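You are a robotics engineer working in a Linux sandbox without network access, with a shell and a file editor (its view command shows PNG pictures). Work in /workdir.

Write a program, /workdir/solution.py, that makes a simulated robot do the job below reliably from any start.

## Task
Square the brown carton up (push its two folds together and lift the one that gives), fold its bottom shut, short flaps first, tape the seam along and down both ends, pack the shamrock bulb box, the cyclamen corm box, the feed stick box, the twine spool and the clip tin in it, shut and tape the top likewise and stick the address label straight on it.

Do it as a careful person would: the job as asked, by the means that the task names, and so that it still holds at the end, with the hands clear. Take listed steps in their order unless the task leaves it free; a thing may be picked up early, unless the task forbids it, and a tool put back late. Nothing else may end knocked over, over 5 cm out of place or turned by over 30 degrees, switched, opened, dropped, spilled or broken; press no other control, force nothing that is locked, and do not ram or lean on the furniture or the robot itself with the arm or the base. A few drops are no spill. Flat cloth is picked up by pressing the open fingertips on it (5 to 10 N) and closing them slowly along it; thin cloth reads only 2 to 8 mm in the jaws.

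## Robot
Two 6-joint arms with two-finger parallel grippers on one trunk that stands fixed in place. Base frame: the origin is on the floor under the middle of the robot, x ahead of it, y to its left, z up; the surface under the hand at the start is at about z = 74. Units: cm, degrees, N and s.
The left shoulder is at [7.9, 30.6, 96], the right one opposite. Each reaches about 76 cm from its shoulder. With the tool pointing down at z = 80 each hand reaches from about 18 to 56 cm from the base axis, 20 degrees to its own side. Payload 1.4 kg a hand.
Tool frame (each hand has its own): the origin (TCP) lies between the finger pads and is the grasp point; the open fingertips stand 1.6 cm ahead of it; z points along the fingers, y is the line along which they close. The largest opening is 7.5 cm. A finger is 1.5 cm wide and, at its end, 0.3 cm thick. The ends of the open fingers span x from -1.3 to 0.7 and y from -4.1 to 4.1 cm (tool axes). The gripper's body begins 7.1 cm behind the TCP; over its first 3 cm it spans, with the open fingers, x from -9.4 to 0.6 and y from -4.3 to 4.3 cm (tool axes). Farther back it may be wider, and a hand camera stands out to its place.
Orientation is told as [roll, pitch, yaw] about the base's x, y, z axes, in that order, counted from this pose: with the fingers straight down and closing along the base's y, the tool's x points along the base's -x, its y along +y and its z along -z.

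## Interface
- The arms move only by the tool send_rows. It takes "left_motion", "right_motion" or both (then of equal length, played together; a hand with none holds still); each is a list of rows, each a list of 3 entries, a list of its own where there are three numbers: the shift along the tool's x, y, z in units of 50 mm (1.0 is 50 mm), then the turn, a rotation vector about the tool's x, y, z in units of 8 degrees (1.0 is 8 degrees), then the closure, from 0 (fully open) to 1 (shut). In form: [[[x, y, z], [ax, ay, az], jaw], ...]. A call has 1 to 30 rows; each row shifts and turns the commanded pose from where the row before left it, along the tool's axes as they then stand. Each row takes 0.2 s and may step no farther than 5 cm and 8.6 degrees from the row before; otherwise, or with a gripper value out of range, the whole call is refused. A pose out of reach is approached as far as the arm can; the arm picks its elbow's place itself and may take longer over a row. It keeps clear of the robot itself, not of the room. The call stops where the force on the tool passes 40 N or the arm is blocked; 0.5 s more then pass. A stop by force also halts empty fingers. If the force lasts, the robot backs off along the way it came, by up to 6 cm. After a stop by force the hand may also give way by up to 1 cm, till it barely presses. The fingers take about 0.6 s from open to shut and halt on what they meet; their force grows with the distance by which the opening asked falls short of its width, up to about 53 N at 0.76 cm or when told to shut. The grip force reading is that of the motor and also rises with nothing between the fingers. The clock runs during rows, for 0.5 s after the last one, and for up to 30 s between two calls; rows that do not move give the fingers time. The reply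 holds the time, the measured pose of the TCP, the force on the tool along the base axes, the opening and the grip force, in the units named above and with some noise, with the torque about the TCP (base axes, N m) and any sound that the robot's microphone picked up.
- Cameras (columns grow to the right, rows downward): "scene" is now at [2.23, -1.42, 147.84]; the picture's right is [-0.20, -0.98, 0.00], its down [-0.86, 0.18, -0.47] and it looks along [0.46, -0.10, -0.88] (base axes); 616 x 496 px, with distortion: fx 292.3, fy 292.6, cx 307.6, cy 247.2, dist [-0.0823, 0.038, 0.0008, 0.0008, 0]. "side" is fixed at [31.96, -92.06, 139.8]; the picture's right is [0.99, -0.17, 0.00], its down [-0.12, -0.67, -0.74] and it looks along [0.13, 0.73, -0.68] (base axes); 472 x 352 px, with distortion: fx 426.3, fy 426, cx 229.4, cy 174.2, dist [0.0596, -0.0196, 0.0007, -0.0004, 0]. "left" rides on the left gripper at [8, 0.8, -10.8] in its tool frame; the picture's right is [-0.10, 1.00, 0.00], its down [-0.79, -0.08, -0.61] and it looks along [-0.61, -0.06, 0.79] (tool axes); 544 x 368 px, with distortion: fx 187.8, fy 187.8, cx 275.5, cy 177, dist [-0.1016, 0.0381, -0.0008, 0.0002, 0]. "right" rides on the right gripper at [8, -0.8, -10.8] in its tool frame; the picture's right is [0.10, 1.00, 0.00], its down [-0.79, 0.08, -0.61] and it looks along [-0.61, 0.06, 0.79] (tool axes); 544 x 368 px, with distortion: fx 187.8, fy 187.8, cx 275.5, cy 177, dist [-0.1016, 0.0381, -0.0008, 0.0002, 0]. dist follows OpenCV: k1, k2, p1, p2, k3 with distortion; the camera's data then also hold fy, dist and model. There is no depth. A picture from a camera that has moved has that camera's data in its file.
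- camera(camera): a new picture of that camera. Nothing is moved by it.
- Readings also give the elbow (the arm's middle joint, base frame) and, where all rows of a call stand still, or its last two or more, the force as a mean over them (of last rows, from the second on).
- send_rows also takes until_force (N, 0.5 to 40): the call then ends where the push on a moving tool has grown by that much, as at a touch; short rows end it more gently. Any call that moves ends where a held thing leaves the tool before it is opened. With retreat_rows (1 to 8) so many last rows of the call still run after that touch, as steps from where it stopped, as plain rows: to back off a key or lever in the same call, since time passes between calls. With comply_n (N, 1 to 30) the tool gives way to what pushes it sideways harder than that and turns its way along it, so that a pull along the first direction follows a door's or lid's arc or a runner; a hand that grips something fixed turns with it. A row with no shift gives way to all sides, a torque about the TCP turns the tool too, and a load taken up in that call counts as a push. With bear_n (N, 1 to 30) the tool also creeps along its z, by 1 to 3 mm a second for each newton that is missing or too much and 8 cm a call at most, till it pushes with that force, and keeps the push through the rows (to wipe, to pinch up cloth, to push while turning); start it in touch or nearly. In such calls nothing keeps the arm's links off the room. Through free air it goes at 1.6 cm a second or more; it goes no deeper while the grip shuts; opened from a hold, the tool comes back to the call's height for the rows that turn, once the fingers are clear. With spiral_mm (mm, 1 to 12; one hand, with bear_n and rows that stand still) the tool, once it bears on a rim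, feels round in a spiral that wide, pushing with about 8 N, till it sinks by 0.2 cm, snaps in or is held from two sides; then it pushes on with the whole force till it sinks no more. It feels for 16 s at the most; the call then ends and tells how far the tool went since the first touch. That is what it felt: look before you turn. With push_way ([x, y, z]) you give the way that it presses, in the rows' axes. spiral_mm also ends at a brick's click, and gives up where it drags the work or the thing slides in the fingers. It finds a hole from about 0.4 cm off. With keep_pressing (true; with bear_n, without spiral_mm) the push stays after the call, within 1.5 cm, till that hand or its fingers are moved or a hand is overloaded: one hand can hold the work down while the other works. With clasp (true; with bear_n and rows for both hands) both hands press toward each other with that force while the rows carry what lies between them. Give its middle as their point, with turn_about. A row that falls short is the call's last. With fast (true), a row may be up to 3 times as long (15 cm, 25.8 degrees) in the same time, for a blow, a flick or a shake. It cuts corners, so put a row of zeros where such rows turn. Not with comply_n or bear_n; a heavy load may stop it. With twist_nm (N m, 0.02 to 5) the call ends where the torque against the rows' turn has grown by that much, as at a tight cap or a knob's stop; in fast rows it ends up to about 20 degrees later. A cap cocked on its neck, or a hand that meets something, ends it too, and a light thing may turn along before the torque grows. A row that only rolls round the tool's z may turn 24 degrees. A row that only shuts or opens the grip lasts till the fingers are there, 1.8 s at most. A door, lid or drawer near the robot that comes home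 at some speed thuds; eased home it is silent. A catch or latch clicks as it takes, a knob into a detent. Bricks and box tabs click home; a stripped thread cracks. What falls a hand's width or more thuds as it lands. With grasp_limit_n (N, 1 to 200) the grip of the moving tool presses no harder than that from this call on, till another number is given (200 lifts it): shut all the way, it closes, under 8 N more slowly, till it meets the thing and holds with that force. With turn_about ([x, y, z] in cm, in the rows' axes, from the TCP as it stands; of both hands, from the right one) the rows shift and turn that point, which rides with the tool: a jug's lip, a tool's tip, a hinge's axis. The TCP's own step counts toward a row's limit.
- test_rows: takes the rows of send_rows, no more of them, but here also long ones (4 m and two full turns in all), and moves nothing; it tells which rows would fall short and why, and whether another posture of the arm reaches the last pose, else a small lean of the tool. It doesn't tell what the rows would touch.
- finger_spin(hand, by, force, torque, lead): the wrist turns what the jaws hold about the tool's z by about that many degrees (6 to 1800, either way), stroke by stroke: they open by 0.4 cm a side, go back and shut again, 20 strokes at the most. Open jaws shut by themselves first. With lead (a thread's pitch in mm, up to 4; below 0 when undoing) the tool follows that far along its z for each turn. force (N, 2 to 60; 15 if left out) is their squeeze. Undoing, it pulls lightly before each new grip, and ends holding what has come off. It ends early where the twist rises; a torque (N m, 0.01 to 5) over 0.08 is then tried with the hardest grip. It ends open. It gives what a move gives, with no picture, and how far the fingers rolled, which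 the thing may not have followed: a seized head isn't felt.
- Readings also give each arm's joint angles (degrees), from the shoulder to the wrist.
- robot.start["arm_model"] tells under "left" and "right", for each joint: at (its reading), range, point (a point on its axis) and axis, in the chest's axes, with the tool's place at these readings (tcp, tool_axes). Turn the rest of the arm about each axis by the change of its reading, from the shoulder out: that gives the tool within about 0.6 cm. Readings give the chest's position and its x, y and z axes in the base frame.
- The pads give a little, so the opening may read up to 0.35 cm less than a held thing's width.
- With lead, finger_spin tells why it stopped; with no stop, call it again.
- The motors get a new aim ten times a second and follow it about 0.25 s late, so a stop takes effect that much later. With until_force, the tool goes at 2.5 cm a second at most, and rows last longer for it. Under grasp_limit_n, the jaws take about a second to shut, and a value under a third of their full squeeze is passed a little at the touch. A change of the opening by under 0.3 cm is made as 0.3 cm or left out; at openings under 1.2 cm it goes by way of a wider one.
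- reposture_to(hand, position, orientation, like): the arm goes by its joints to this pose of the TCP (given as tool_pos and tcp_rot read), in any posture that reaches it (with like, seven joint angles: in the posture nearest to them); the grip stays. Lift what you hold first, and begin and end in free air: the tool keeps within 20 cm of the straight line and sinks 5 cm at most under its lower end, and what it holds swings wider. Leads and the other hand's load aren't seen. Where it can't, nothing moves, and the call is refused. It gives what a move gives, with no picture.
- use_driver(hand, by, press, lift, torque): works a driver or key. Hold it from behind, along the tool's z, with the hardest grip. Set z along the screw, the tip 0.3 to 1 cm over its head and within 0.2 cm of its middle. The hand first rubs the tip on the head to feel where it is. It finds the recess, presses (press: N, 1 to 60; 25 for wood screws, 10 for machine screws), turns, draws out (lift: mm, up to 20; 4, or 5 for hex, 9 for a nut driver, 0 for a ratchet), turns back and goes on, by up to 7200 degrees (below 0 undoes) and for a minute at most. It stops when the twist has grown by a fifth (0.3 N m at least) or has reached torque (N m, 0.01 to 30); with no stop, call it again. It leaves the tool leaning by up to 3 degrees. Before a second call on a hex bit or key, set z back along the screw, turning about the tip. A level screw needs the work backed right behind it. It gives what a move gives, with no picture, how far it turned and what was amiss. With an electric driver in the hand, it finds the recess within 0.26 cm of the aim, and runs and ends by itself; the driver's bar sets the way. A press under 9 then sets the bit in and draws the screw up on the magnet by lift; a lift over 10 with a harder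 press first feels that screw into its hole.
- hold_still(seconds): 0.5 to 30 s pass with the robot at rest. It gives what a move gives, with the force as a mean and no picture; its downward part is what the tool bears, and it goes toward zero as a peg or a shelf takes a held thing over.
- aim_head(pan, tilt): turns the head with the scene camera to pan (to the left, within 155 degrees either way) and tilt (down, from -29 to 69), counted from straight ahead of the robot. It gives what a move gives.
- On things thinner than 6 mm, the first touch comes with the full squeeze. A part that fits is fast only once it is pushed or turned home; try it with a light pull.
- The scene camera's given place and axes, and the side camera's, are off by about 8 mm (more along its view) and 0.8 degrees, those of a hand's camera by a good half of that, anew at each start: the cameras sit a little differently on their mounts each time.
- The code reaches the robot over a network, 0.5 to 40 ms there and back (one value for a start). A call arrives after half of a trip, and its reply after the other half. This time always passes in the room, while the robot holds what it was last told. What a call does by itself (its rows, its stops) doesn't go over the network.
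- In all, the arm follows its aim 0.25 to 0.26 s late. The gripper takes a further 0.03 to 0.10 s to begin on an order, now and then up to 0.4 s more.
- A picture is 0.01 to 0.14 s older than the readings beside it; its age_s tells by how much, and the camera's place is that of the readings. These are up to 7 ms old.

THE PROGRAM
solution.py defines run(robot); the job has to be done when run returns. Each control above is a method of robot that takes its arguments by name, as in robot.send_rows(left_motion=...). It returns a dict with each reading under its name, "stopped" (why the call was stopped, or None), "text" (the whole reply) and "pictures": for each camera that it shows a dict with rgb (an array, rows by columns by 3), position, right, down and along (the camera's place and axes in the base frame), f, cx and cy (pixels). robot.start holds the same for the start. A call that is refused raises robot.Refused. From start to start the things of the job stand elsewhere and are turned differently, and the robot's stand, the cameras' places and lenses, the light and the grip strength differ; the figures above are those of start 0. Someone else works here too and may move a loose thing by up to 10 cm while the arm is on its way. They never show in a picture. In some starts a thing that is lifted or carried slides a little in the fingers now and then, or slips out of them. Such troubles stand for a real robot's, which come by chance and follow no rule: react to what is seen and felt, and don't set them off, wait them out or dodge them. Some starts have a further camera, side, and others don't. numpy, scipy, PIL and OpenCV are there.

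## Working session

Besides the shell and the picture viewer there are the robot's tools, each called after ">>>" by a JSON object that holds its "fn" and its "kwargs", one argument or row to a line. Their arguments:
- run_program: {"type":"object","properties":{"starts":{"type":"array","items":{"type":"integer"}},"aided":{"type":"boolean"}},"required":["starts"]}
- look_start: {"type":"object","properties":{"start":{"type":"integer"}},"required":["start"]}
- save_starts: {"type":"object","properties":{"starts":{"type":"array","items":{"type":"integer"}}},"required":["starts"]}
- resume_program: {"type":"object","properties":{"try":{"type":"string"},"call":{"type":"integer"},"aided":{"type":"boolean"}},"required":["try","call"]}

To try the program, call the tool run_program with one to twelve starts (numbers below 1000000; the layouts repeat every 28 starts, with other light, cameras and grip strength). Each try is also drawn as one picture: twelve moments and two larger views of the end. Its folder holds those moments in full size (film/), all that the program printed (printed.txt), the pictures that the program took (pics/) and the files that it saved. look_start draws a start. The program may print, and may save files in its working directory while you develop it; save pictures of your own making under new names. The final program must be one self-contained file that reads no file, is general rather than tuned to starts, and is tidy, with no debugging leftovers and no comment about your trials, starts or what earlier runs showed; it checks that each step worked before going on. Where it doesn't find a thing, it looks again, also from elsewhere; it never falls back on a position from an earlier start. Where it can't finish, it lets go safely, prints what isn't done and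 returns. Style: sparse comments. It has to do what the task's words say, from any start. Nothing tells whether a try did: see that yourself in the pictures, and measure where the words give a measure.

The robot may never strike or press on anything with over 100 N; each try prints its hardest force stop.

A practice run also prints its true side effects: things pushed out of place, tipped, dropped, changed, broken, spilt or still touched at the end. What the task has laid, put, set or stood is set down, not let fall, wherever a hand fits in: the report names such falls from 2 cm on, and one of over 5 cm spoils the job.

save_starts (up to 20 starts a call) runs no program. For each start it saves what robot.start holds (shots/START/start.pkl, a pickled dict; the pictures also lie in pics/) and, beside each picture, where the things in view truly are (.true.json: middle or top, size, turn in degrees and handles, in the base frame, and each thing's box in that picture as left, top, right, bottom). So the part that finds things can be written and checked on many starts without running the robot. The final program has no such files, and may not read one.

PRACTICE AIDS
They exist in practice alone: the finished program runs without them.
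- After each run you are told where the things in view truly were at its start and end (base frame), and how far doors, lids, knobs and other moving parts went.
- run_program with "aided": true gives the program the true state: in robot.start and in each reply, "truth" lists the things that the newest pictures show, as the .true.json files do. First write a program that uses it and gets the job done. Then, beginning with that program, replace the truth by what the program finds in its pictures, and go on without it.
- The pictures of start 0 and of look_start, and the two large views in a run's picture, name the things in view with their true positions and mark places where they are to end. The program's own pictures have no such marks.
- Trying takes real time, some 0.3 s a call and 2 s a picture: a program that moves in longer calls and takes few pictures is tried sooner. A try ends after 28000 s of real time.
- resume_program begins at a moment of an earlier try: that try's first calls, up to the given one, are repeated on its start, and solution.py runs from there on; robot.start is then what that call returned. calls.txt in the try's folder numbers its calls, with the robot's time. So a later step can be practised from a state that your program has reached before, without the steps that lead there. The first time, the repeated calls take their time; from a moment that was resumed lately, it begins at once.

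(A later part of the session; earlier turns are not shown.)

```bash
cd /workdir && wc -l src/* && cat src/a_kin.py src/b_rig.py
```

```text
  142 src/a_kin.py
  214 src/b_rig.py
   46 src/c_shape.py
  146 src/d_plan.py
  109 src/e_things.py
  309 src/f_see.py
  140 src/g_eyes.py
  231 src/h_square.py
  106 src/i_fold.py
  125 src/j_tape.py
  191 src/k_pack.py
   42 src/l_label.py
  116 src/m_job.py
 1917 total
from functools import lru_cache, partial
from itertools import product

import numpy as np
import cv2
from scipy.optimize import least_squares
from scipy.spatial.distance import cdist
from scipy.spatial.transform import Rotation

HANDS = ("left", "right")
X, Y, Z = np.eye(3)
DOWN = np.diag([-1.0, 1.0, -1.0])


def vec(*a):
    return np.array(a, float)


def unit(v):
    v = np.asarray(v, float)
    return v / np.linalg.norm(v)


def turn(axis, degrees):
    return Rotation.from_rotvec(unit(axis) * np.radians(degrees)).as_matrix()


def rpy(roll, pitch, yaw):
    return Rotation.from_euler("xyz", [roll, pitch, yaw], degrees=True).as_matrix() @ DOWN


def to_rpy(R):
    return Rotation.from_matrix(R @ DOWN).as_euler("xyz", degrees=True)


def rotvec(R):
    return np.degrees(Rotation.from_matrix(R).as_rotvec())


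def from_rotvec(v):
    return Rotation.from_rotvec(np.radians(v)).as_matrix()


def aim(z, x):
    """Tool axes with the fingers along z and the camera's side toward x."""
    z = unit(z)
    x = unit(np.asarray(x, float) - z * np.dot(x, z))
    return np.column_stack([x, cross(z, x), z])


def cross(a, b):
    return np.array([a[1] * b[2] - a[2] * b[1], a[2] * b[0] - a[0] * b[2], a[0] * b[1] - a[1] * b[0]])


def sin(degrees):
    return np.sin(np.radians(degrees))


def cos(degrees):
    return np.cos(np.radians(degrees))


def heading(degrees):
    return vec(cos(degrees), sin(degrees), 0)


def bearing(v):
    return np.degrees(np.arctan2(v[1], v[0]))


def wrap(a, period=360.0):
    return (a + period / 2) % period - period / 2


# Arm: base yaw, three parallel pitch joints, a side bend and a roll.
UPPER, FORE, FORE_BEND, WRIST, HAND, HAND_SIDE = 26.4, 25.22, 13.76, 7.4, 16.65, 4.42
LIMITS = np.array([[-148, 173], [-88, 118], [2, 175], [-88, 88], [-88, 88], [-118, 118]], float)


def shoulder(hand):
    return vec(6, 30 if hand == "left" else -30, 96)


def solve_arm(hand, p, R):
    """Joint angles, their least margin to a limit (degrees) and the elbow and wrist places."""
    w = p - R @ vec(HAND_SIDE, 0, HAND) - shoulder(hand)
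    q1 = np.arctan2(w[1], w[0])
    u, n = vec(np.cos(q1), np.sin(q1), 0), vec(-np.sin(q1), np.cos(q1), 0)
    z = R[:, 2]
    pitch = np.arctan2(z @ u, z[2]) % (2 * np.pi)
    q5 = np.arcsin(np.clip(z @ n, -1, 1))
    x0 = u * np.cos(pitch) - Z * np.sin(pitch)
    q6 = np.arctan2(R[:, 0] @ cross(z, x0), R[:, 0] @ x0)
    r, h = w @ u - WRIST * np.sin(pitch) - 2.0, w[2] - WRIST * np.cos(pitch)
    d = np.hypot(r, h)
    c = (d * d - UPPER**2 - FORE**2) / (2 * UPPER * FORE)
    bend = np.arccos(np.clip(c, -1, 1))
    q2 = np.arctan2(r, h) - np.arctan2(FORE * np.sin(bend), UPPER + FORE * np.cos(bend))
    q = np.degrees([q1, q2, bend, 0, q5, q6])
    q[2] += FORE_BEND
    q[3] = wrap(np.degrees(pitch) - q[1] - q[2])
    low, high = q - LIMITS[:, 0], LIMITS[:, 1] - q
    low[0] = high[0] = 140 - abs(q[0])
    low[2] = np.degrees(bend) - 10 if c < 1 else -10 - 100 * (c - 1)
    elbow = shoulder(hand) + u * (2 + UPPER * np.sin(q2)) + Z * UPPER * np.cos(q2)
    return q, min(low.min(), high.min()), elbow, shoulder(hand) + u * (r + 2) + Z * h


def margin(hand, p, R):
    return solve_arm(hand, np.asarray(p, float), R)[1]


def chain(hand, q):
    """Points on the joint axes, the axes, and the tool's pose."""
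    q = np.radians(q)
    u, n = vec(np.cos(q[0]), np.sin(q[0]), 0), vec(-np.sin(q[0]), np.cos(q[0]), 0)
    pitch = q[1] + q[2] + q[3]
    upper, fore, wrist = (u * np.sin(a) + Z * np.cos(a) for a in (q[1], q[1] + q[2] - np.radians(FORE_BEND), pitch))
    points = shoulder(hand) + np.cumsum([0 * u, 2 * u, UPPER * upper, FORE * fore, WRIST * wrist, 0 * u], 0)
    x0 = u * np.cos(pitch) - Z * np.sin(pitch)
    z = wrist * np.cos(q[4]) + n * np.sin(q[4])
    y0 = n * np.cos(q[4]) - wrist * np.sin(q[4])
    x, y = x0 * np.cos(q[5]) + y0 * np.sin(q[5]), y0 * np.cos(q[5]) - x0 * np.sin(q[5])
    return points, np.array([Z, n, n, n, -x0, z]), points[4] + HAND_SIDE * x + HAND * z, np.column_stack([x, y, z])


def joint_torques(hand, q, point, force):
    points, axes, _, _ = chain(hand, q)
    return (np.cross(point - points, force) * axes).sum(1) / 100


def reachable(hand, p, R, point=np.zeros(3)):
    """The pose itself or, beyond the joints' range, the nearest one that keeps the tool's point in place."""
    q, spare = solve_arm(hand, p, R)[:2]
    if spare >= 5:
        return p, R
    low, high = LIMITS[:, 0] + vec(15, 5.5, 27.5, 5.5, 5.5, 5.5), LIMITS[:, 1] - 5.5

    def miss(q):
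        at, axes = chain(hand, q)[2:]
        return np.r_[8 * (at + axes @ point - p - R @ point), rotvec(R.T @ axes)]
    return chain(hand, least_squares(miss, np.clip(q, low + 0.1, high - 0.1), bounds=(low, high), xtol=1e-4).x)[2:]


class Failed(Exception):
    pass


# Ranges of log(green / red), log(green / blue) and log brightness, counted from the table's colour.
COLOURS = {
    "table": ((-0.12, 0.11), (-0.15, 0.15), (-1.6, 0.45)),
    "green": ((0.12, 1.0), (-0.08, 0.7), (-2.0, 0.6)),
    "pink": ((-1.5, -0.38), (-1.2, -0.27), (-1.5, 1.0)),
    "blue": ((-0.14, 0.8), (-1.3, -0.32), (-2.0, 0.8)),
    "yellow": ((-0.4, -0.1), (0.25, 2.0), (-1.2, 0.9)),
    "tan": ((-0.58, -0.3), (0.0, 0.36), (-1.0, 0.7)),
    "white": ((-0.36, -0.12), (-0.34, -0.03), (0.15, 1.2)),
    "grey": ((-0.36, -0.05), (-0.5, -0.14), (-3.0, 1.2)),
    "card": ((-0.62, -0.24), (-0.08, 0.42), (-1.3, 0.6)),
    "tape": ((-1.2, -0.45), (0.42, 2.0), (-1.6, 0.5)),
    "red": ((-3.0, -0.85), (-0.6, 0.3), (-2.0, 0.5)),
    "warm": ((-3.0, -0.4), (-0.7, 2.0), (-2.0, 1.0)),
}


class Camera:
    def __init__(self, data):
        self.rgb = np.ascontiguousarray(data["rgb"])
        self.pos = np.array(data["position"], float)
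        axes = np.column_stack([data["right"], data["down"], data["along"]])
        self.R = Rotation.from_matrix(axes).as_matrix()
        self.K = np.array([[data["f"], 0, data["cx"]], [0, data.get("fy", data["f"]), data["cy"]], [0, 0, 1]])
        self.dist = np.array(data.get("dist", np.zeros(5)), float)
        self.smooth = cv2.GaussianBlur(self.rgb.astype(np.float32), (0, 0), 0.7) + 4
        red, green, blue = cv2.split(np.log(self.smooth))
        tone = np.dstack([green - red, green - blue, (red + green + blue) / 3])
        table = tone[(np.abs(tone[..., 0] - 0.23) < 0.13) & (np.abs(tone[..., 1] - 0.22) < 0.12) & (tone[..., 2] > 4)]
        self.tone = tone - (np.median(table, 0) if len(table) > 3000 else (0.23, 0.21, 4.9))

    def mask(self, *colours):
        return np.any([self.printed() if name == "print" else cv2.inRange(self.tone, *zip(*COLOURS[name])) for name in colours], 0)

    def printed(self):
        """Fine white print on green, which blurs to the table's colour."""
        light, table = self.tone[..., 2], self.mask("table")
        grain = cv2.GaussianBlur(np.abs(light - cv2.medianBlur(light, 5)), (0, 0), 1.5)
        return table & (light > -0.25) & (grain > 0.012 + 1.5 * np.median(grain[table]))

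    def project(self, points):
        c = (np.asarray(points, float) - self.pos) @ self.R
        depth = np.maximum(c[..., 2], 1e-3)
        x, y = np.clip(c[..., 0] / depth, -4, 4), np.clip(c[..., 1] / depth, -4, 4)
        k1, k2, p1, p2, k3 = self.dist
        r2 = x * x + y * y
        k = np.polyval([k3, k2, k1, 1], np.minimum(r2, 4))
        u = x * k + 2 * p1 * x * y + p2 * (r2 + 2 * x * x)
        v = y * k + p1 * (r2 + 2 * y * y) + 2 * p2 * x * y
        return np.stack([u * self.K[0, 0] + self.K[0, 2], v * self.K[1, 1] + self.K[1, 2]], -1)

    def rays(self, pixels):
        px = np.asarray(pixels, float)
        stop = (cv2.TERM_CRITERIA_COUNT, 20, 0)
        xy = cv2.undistortPointsIter(px.reshape(-1, 1, 2), self.K, self.dist, None, None, stop).reshape(px.shape)
        return np.concatenate([xy, np.ones(px.shape[:-1] + (1,))], -1) @ self.R.T

    def on_plane(self, pixels, point, normal=Z):
        if np.ndim(point) == 0:
            point = Z * point
        d = self.rays(pixels)
        return self.pos + d * (((point - self.pos) @ normal) / (d @ normal))[..., None]

    def cast(self, points, z):
        """Where the points appear on a level plane."""
        d = points - self.pos
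        return self.pos + d * ((z - self.pos[2]) / np.minimum(d[..., 2:], -0.5))


GIVE = np.degrees(1 / vec(80, 80, 80, 10, 10, 10))
NO_PUSH = (np.zeros(3), np.zeros(3))


class Arm:
    """One arm's errors (joint zeros, base shift, camera mount) and the load that bends it."""

    def __init__(self, hand):
        self.hand = hand
        self.errors = np.zeros(15)
        self.loads = {}

    def true_pose(self, p, R, errors=None):
        errors = self.errors if errors is None else errors
        _, _, p, R = chain(self.hand, solve_arm(self.hand, p, R)[0] + errors[:6])
        return p + errors[6:9], R

    def joints(self, p, R):
        return solve_arm(self.hand, p - self.errors[6:9], R)[0]

    def command(self, p, R, push):
        """The pose to ask for so that the tool comes to p, R, pushing with (force, point in the tool)."""
        q = self.joints(p, R)
        torque = np.zeros(6)
        for force, point in list(self.loads.values()) + [(-push[0], push[1])]:
            torque += joint_torques(self.hand, q, p - self.errors[6:9] + R @ point, force)
        return chain(self.hand, q - self.errors[:6] - GIVE * torque)[2:]

    def reach(self, p, R, push=NO_PUSH):
        """How many degrees the nearest joint stays from its limit."""
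        plain = margin(self.hand, p - self.errors[6:9], R)
        return plain if plain < -5 else min(plain + 6, margin(self.hand, *self.command(p, R, push)))


class Rig:
    """Turns way points in true coordinates into rows."""

    def __init__(self, robot):
        self.robot = robot
        self.last = robot.start
        self.arms = {h: Arm(h) for h in HANDS}
        self.head_error = np.zeros(6)
        self.heard = ""
        self.cmd = {h: self.reading(h) for h in HANDS}
        self.goal = {}
        for h in HANDS:
            self.sync(h, 0.0)

    def sync(self, hand, jaw=None):
        self.goal[hand] = [*self.pose(hand), self.goal[hand][2] if jaw is None else jaw, NO_PUSH]

    def reading(self, hand):
        return np.array(self.last[hand + "_tool_pos"], float), rpy(*self.last[hand + "_tcp_rot"])

    def pose(self, hand):
        return self.arms[hand].true_pose(*self.reading(hand))

    def opening(self, hand):
        return self.last[hand + "_opening"]

    def force(self, hand):
        return np.array(self.last.get(hand + "_mean force", self.last[hand + "_ft_force"]), float)

    def look(self, name):
        cam = Camera(self.robot.camera(camera=name)["pictures"][name])
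        cam.name, cam.given = name, (cam.pos, cam.R)
        if name in HANDS:
            cam.reading, cam.opening = self.reading(name), self.opening(name)
        return self.place(cam)

    def place(self, cam, errors=None):
        pos, R = cam.given
        if cam.name in HANDS:
            errors = self.arms[cam.name].errors if errors is None else errors
            p0, R0 = cam.reading
            p1, R1 = self.arms[cam.name].true_pose(p0, R0, errors)
            cam.pos = p1 + R1 @ (R0.T @ (pos - p0) + errors[12:])
            cam.R = R1 @ from_rotvec(errors[9:12]) @ R0.T @ R
        elif cam.name == "scene":
            errors = self.head_error if errors is None else errors
            cam.pos, cam.R = pos + R @ errors[3:], R @ from_rotvec(errors[:3])
        return cam

    def wait(self, seconds):
        self.last = self.robot.hold_still(seconds=seconds)

    def head(self, pan, tilt):
        self.last = self.robot.aim_head(pan=float(pan), tilt=float(tilt))

    def follow(self, paths, step=3.0, spin=7.0, **options):
        """paths: for each hand a list of (position, axes, jaw, push); None keeps the value before."""
        now = {h: self.goal[h] for h in paths}
        tracks = {h: [] for h in paths}
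        for i in range(max(map(len, paths.values()))):
            goal, count = {}, 1
            for h, path in paths.items():
                given = (tuple(path[i]) if i < len(path) else ()) + (None,) * 4
                goal[h] = [now[h][k] if given[k] is None else given[k] for k in range(4)]
                far = max(np.linalg.norm(goal[h][0] - now[h][0]), np.linalg.norm(goal[h][0] - now[h][0] + 0.4 * (goal[h][3][0] - now[h][3][0]))) / step
                round_ = np.linalg.norm(rotvec(now[h][1].T @ goal[h][1])) / spin
                count = max(count, int(np.ceil(max(far, round_) - 1e-6)))
            for h in paths:
                (p0, R0, _, f0), (p1, R1, jaw, f1) = now[h], goal[h]
                twist = rotvec(R0.T @ R1)
                for s in np.arange(1, count + 1) / count:
                    push = (f0[0] + (f1[0] - f0[0]) * s, f1[1] if f1[0].any() else f0[1])
                    tracks[h].append([p0 + (p1 - p0) * s, R0 @ from_rotvec(twist * s), jaw, push])
                now[h] = goal[h]
        return self.play(tracks, options)

    def play(self, tracks, options):
        rows = {h: [] for h in tracks}
        at = {h: self.cmd[h] for h in tracks}
        for i in range(len(next(iter(tracks.values())))):
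            to = {h: reachable(h, *self.arms[h].command(t[i][0], t[i][1], t[i][3]), t[i][3][1]) for h, t in tracks.items()}
            twist = {h: rotvec(at[h][1].T @ to[h][1]) for h in tracks}
            count = int(max(max(np.linalg.norm(to[h][0] - at[h][0]) / 4.9, np.linalg.norm(twist[h]) / 8.4) for h in tracks)) + 1
            for h in tracks:
                shift = (to[h][0] - at[h][0]) / count
                for k in range(count):
                    R = at[h][1] @ from_rotvec(twist[h] * k / count)
                    rows[h].append([(R.T @ shift / 5).tolist(), (twist[h] / count / 8).tolist(), float(tracks[h][i][2])])
            at = to
        total = len(next(iter(rows.values())))
        chunk = int(np.ceil(total / np.ceil(total / 30)))
        for i in range(0, total, chunk):
            self.last = self.robot.send_rows(**{h + "_motion": r[i:i + chunk] for h, r in rows.items()}, **options)
            self.heard += self.last.get("heard", "")
            if self.last["stopped"] or "out of reach" in self.last["text"]:
                for h in tracks:
                    self.cmd[h] = self.reading(h)
                    self.sync(h, rows[h][i:i + chunk][-1][2])
                return False
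        for h in tracks:
            self.cmd[h], self.goal[h] = at[h], tracks[h][-1]
        return True

    def move(self, hand, p=None, R=None, jaw=None, push=None, **options):
        return self.follow({hand: [(p, R, jaw, push)]}, **options)
```

```bash
cd /workdir && cat src/c_shape.py src/d_plan.py src/e_things.py
```

```text
def edge_points(corners, closed=False, step=1.0):
    corners = np.array(list(corners) + [corners[0]] * closed, float)
    return np.vstack([np.linspace(a, b, int(np.linalg.norm(b - a) / step) + 2) for a, b in zip(corners, corners[1:])])


@lru_cache(64)
def hand_points(opening):
    """Points on the fingers, and on the rest of the hand, in the tool's frame."""
    fingers, body = [], []
    for side in (-1, 1):
        for inner in (0, 1):
            outline = [(0.7, 2.8, -6), (0.7, 2.8, -4.7), (0.7, 0.3, 1.6), (-0.6, 0.3, 1.6), (-3, 1.2, -1.2), (-6.5, 2.4, -4), (-9.4, 2.8, -5.3)]
            fingers.append(edge_points([(x, side * (opening / 2 + y * (1 - inner)), z) for x, y, z in outline], True))
    for z in (-6, -8.4):
        body.append(edge_points([(0.6, 4.5, z), (-9.4, 4.5, z), (-9.4, -4.5, z), (0.6, -4.5, z)], True, 1.5))
    ring = np.radians(np.arange(0, 360, 45))
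    for z in (-10.5, -13, -16, -19):
        body.append(np.column_stack([2.9 * np.cos(ring) - HAND_SIDE, 2.9 * np.sin(ring), z + 0 * ring]))
    body.append(edge_points([(-1.5, 0, -12.2), (8, 0, -12.2)]))
    for y in (-1.9, 1.9):
        body.append([(7.3, y, -12), (8.9, y, -10.4), (10.5, y, -12), (8.9, y, -13.6)])
    return np.vstack(fingers), np.vstack(body)


def arm_balls(hand, q):
    """Middles and radii of balls that cover the arm from the elbow to the wrist."""
    points, axes = chain(hand, q)[:2]
    along = (points[3] - points[2]) / FORE
    crook = points[2] + along * 4.5 + cross(along, axes[2]) * 4.8
    middles = np.vstack([np.linspace(points[1], points[2], 5), np.linspace(crook, points[3], 6), points[4], points[4] + axes[4] * 4.5])
    return middles, vec(4.5, 4.5, 4.5, 4.5, 5.5, 5.3, 4.2, 3.7, 3.5, 3.5, 4, 3.3, 3.3)


class Box:
    def __init__(self, middle, axes, size, name=""):
        self.middle, self.axes, self.half, self.name = np.array(middle, float), axes, np.array(size, float) / 2, name

    def distance(self, points):
        d = np.abs((points - self.middle) @ self.axes) - self.half
        return np.linalg.norm(np.maximum(d, 0), axis=-1) + np.minimum(d.max(-1), 0)

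    def corners(self):
        signs = np.array([(i, j, k) for i in (-1, 1) for j in (-1, 1) for k in (-1, 1)])
        return self.middle + (signs * self.half) @ self.axes.T


TIP = vec(0, 0, 1.6)
PLATFORM = Box((0, 0, 76), np.eye(3), (32, 100, 20))
MAST = Box((0, 0, 115), np.eye(3), (8, 8, 70))
LOWEST = vec(-115, -80, 27, -80, -79, -109)
HIGHEST = vec(115, 108, 166, 80, 79, 109)


class Room:
    """What the arms have to keep clear of, and free paths among it."""

    def __init__(self, rig):
        self.rig = rig
        self.boxes = {}
        self.held = {h: np.zeros((0, 3)) for h in HANDS}
        self.rng = np.random.default_rng(0)

    def forget(self, name):
        self.boxes = {key: box for key, box in self.boxes.items() if not key.startswith(name)}

    def checker(self, hand, opening, skip=(), extra=(), other=None):
        """A function that gives, for true joint angles, the arm's points and their gaps."""
        name = HANDS[hand == "left"]
        own = np.vstack([*hand_points(opening), self.held[hand]])
        boxes = [b for key, b in self.boxes.items() if not key.startswith(tuple(skip))] + [PLATFORM, MAST, *extra]
        axes = np.hstack([b.axes for b in boxes])
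        middles = np.hstack([b.middle @ b.axes for b in boxes])
        halves = np.hstack([b.half for b in boxes])
        balls, radii = shoulder(hand) - np.outer([2, 8], Z), vec(5, 5)
        for p, R, jaw, *_ in [self.rig.goal[name]] if other is None else other:
            arm, thick = arm_balls(name, self.rig.arms[name].joints(p, R))
            rest = np.vstack([np.vstack(hand_points(7.5 * (1 - jaw)))[::3], self.held[name]]) @ R.T + p
            balls, radii = np.vstack([balls, arm, rest]), np.r_[radii, thick + 1.5, np.full(len(rest), 1.5)]
        shift = self.rig.arms[hand].errors[6:9]

        def gaps(q):
            p, R = chain(hand, q)[2:]
            arm, thick = arm_balls(hand, q)
            points = np.vstack([arm[5:], own @ R.T + p]) + shift
            thick = np.r_[thick[5:], np.zeros(len(own))]
            d = (np.abs(points @ axes - middles) - halves).reshape(len(points), -1, 3)
            d = np.sqrt((np.maximum(d, 0) ** 2).sum(-1)) + np.minimum(d.max(-1), 0)
            return points, np.minimum(d.min(1), (cdist(points, balls) - radii).min(1)) - thick
        return gaps

    def gap(self, hand, p, R, opening=7.5, **more):
        return self.checker(hand, opening, **more)(self.rig.arms[hand].joints(p, R))[1].min()

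    def ease(self, hand, tip, R, point=TIP, opening=0.0, stiff=(1, 1, 1), near=None, wanted=2.0, slope=0.3, play=90, **more):
        """Turns the hand about its working point, as little as reach and clearance ask. Gives p, R and a cost."""
        gaps, arm = self.checker(hand, opening, **more), self.rig.arms[hand]
        ends = point + np.outer([-0.5, 0.5], Y) * opening

        def faults(v):
            axes = R @ from_rotvec(v)
            p = tip - axes @ point
            q, spare = solve_arm(hand, p - arm.errors[6:9], axes)[:2]
            points, d = gaps(q)
            away = cdist(points, ends @ axes.T + p).min(1)
            short = np.maximum(np.minimum(wanted, slope * (away - 2.5)) - d, 0) * (away > 1.5)
            asked = q - arm.errors[:6]
            limits = np.maximum(np.r_[LOWEST + 7 - asked, asked - HIGHEST + 7, 8 - spare], 0)
            smooth = 0 * v if near is None else rotvec(near.T @ axes) * 0.06
            return np.r_[v * stiff * 0.05, max(np.hypot(*v[:2]) - play, 0) * 0.5, smooth, limits * 0.5, 2.5 * short.max(), 0.5 * np.linalg.norm(short)]

        first = np.zeros(3) if near is None else rotvec(R.T @ near) * (np.array(stiff) < 5)
        fit = least_squares(lambda u: faults(u - 1000), first + 1000, diff_step=3e-4, x_scale=10, max_nfev=15, ftol=3e-3)
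        R = R @ from_rotvec(fit.x - 1000)
        return tip - R @ point, R, fit.cost

    def stroke(self, hand, tips, choices, scenes=None, others=None, after=None, **more):
        """Poses along a working point's path, from the best of several nominal orientations (one, or one a step)."""
        best = (np.inf, None)
        for choice in choices:
            poses, cost, near = [], 0, after
            for i, tip in enumerate(tips):
                here = dict(more, **({"extra": scenes[i]} if scenes else {}), **({"other": [others[i]]} if others else {}))
                p, near, part = self.ease(hand, tip, choice if np.ndim(choice) == 2 else choice[i], near=near, **here)
                poses.append((p, near))
                cost += part / len(tips)
                if cost > best[0]:
                    break
            else:
                best = (cost, poses)
        self.cost = best[0]
        return best[1]

    def path(self, hand, q0, q1, gap, wanted):
        """Joint angles along a way that keeps the wanted gap, or as much of it as the two ends allow."""
        zero = self.rig.arms[hand].errors[:6]
        low, high = np.minimum(LOWEST + zero, np.minimum(q0, q1)), np.maximum(HIGHEST + zero, np.maximum(q0, q1))
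        weight = vec(1, 1, 0.8, 0.45, 0.35, 0.3)
        ends = [(q, min(wanted, gap(q)) - 0.25) for q in (q0, q1)]

        def length(a, b):
            return np.linalg.norm((a - b) * weight, axis=-1)

        def free(a, b):
            count = int(length(a, b) / 1.5) + 2
            for i in self.rng.permutation(count):
                q = a + (b - a) * i / (count - 1)
                if gap(q) < min([wanted] + [g + 0.06 * wanted * length(q, e) for e, g in ends]):
                    return False
            return True

        route = [q0, q1] if free(q0, q1) else None
        trees = [[[q0]], [[q1]]]
        for attempt in range(1200):
            if route:
                break
            tree, other = trees[attempt % 2], trees[1 - attempt % 2]
            target = np.clip(q0 + (q1 - q0) * self.rng.random(6) + self.rng.normal(size=6) * (8 + attempt / 15) / weight, low, high)
            near = min(tree, key=lambda branch: length(branch[-1], target))
            target = near[-1] + (target - near[-1]) * min(1, self.rng.uniform(4, 30) / (length(near[-1], target) + 1e-9))
            if free(near[-1], target):
                tree.append(near + [target])
                near = min(other, key=lambda branch: length(branch[-1], target))
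                if free(target, near[-1]):
                    route = (tree[-1] + near[::-1])[::1 - 2 * (attempt % 2)]
        if not route and wanted > 0.7:
            return self.path(hand, q0, q1, gap, wanted / 2)
        if not route:
            raise Failed(f"no free way for the {hand} arm")
        for _ in range(40 if len(route) > 2 else 0):
            if len(route) > 2:
                i, j = np.sort(self.rng.choice(len(route) - 1, 2, replace=False))
                a, b = (route[k] + (route[k + 1] - route[k]) * self.rng.random() for k in (i, j))
                if free(a, b):
                    route = route[:i + 1] + [a, b] + route[j + 1:]
        along = np.r_[0, np.cumsum([max(length(a, b), np.abs(a - b).max() * 0.5) + 1e-9 for a, b in zip(route, route[1:])])]
        stations = np.linspace(0, along[-1], int(along[-1] / 3) + 2)[1:]
        return np.column_stack([np.interp(stations, along, column) for column in np.array(route).T])

    def travel(self, hand, p, R, jaw=None, wanted=3.0, **more):
        rig, arm = self.rig, self.rig.arms[hand]
        jaw = rig.goal[hand][2] if jaw is None else jaw
        near, R = reachable(hand, p - arm.errors[6:9], R)
        if np.linalg.norm(near + arm.errors[6:9] - p) > 2:
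            raise Failed(f"the {hand} arm does not reach {np.round(p)}")
        p = near + arm.errors[6:9]
        gaps = self.checker(hand, max(rig.opening(hand), 7.5 * (1 - jaw)), **more)
        route = self.path(hand, arm.joints(*rig.goal[hand][:2]), arm.joints(p, R), lambda q: gaps(q)[1].min(), wanted)
        poses = [chain(hand, q)[2:] for q in route]
        if not rig.follow({hand: [(at + arm.errors[6:9], axes, jaw, NO_PUSH) for at, axes in poses]}, step=4.8, spin=8.3):
            raise Failed(f"the {hand} arm was stopped on its way: {rig.last['stopped']}")


TABLE = 74.0
LONG, WIDE, CARD, FLAP = 24.35, 17.35, 0.35, 8.6
RIM = (5.1, 4.7)
BOTTOM_UP, LYING, UPRIGHT = -1, 0, 1


class Carton:
    """Axes: along the seam, across it, and from bottom to top. Walls 0 and 2 are the long ones; end 0 is the bottom."""

    def __init__(self, middle, axes, shear=90.0, flaps=None):
        self.middle, self.axes, self.shear = np.array(middle, float), axes, shear
        self.flaps = np.zeros((2, 4)) if flaps is None else np.array(flaps, float)

    def but(self, **changes):
        return Carton(**dict(vars(self), **changes))

    def wall(self, i):
        """Middle, direction, outward normal and length."""
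        a, b, h = self.axes.T
        side, sign = a * cos(self.shear) - b * sin(self.shear), 1 if i < 2 else -1
        if i % 2:
            return self.middle + sign * a * LONG / 2, side, sign * cross(h, side), WIDE
        return self.middle - sign * side * WIDE / 2, a, sign * b, LONG

    def flap(self, end, i, angle=None):
        """Hinge middle, hinge direction, direction toward the free edge and outward normal."""
        middle, along, out, _ = self.wall(i)
        up, angle = self.axes[:, 2] * (2 * end - 1), self.flaps[end, i] if angle is None else angle
        return middle + up * RIM[i % 2], along, up * cos(angle) - out * sin(angle), out * cos(angle) + up * sin(angle)

    def panels(self, without=()):
        boxes = []
        for i in range(4):
            middle, along, out, length = self.wall(i)
            boxes.append(Box(middle, np.column_stack([along, self.axes[:, 2], out]), (length + CARD, 2 * RIM[i % 2], CARD)))
            for end in (0, 1):
                if (end, i) not in without:
                    hinge, along, way, out = self.flap(end, i)
                    boxes.append(Box(hinge + way * FLAP / 2, np.column_stack([along, way, out]), (length - CARD, FLAP, CARD)))
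        return boxes

    def corners(self):
        return np.vstack([b.corners() for b in self.panels()])

    def on_table(self, lift=0.0):
        return self.but(middle=self.middle + Z * (TABLE + lift - self.corners()[:, 2].min()))

    def folded(self, angles):
        flaps = self.flaps.copy()
        flaps[self.upper, list(angles)] = list(angles.values())
        return self.but(flaps=flaps)

    def frame(self):
        """Level directions to the right along the seam and away from the robot, and the middle of the shut upper face."""
        ex = unit(self.axes[:, 0] * vec(1, 1, 0))
        return ex, cross(Z, ex), self.middle + Z * (RIM[0] + CARD / 2)

    def sides(self):
        """The near and the far long wall."""
        return (0, 2) if self.axes[:, 1] @ self.frame()[1] < 0 else (2, 0)

    @property
    def upper(self):
        return int(self.axes[2, 2] > 0)

    @property
    def stance(self):
        return round(self.axes[2, 2])

    def rolled(self, angle):
        return self.but(axes=self.axes @ turn(X, angle)).on_table()

    def at(self, place, way):
        return self.but(middle=vec(*place[:2], self.middle[2]), axes=turn(Z, way - bearing(self.axes[:, 0])) @ self.axes)


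def lying_carton(foot, ex, shear):
    """foot: the middle of the wall that lies on the table."""
    middle = vec(*foot[:2], TABLE + CARD / 2) + (ex * cos(shear) + Z * sin(shear)) * WIDE / 2
    return Carton(middle, np.column_stack([ex, -Z, cross(Z, ex)]), shear)


class Item:
    def __init__(self, name, middle, yaw, size):
        self.name, self.middle, self.yaw, self.size = name, np.array(middle, float), yaw, np.array(size, float)
        self.round = size[0] == size[1]

    def at(self, place, yaw, floor=TABLE):
        return Item(self.name, vec(*place[:2], floor + self.size[2] / 2), yaw, self.size)

    def box(self):
        return Box(self.middle, turn(Z, self.yaw), self.size)

    def rim(self):
        if self.round:
            return self.middle + np.array([heading(a) for a in range(0, 360, 30)]) * self.size[0] / 2
        return edge_points(self.box().corners()[[0, 2, 6, 4]] + Z * self.size[2] / 2, True, 1.5)

    def yaws(self):
        return self.yaw + np.arange(0, 360, 20 if self.round else 180)

    def grip(self, yaw, lean, bank=0.0):
        """The fingers lean toward the yaw, and bank sideways."""
        way = heading(yaw)
        R = turn(way, bank) @ aim(way * sin(lean) - Z * cos(lean), -way)
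        height = max(self.size[2] / 2 - 0.9, 2.1 - self.size[2] / 2)
        return self.middle + Z * height - way * (0.4 if self.round else 1.1) * sin(lean) / sin(33), R
```

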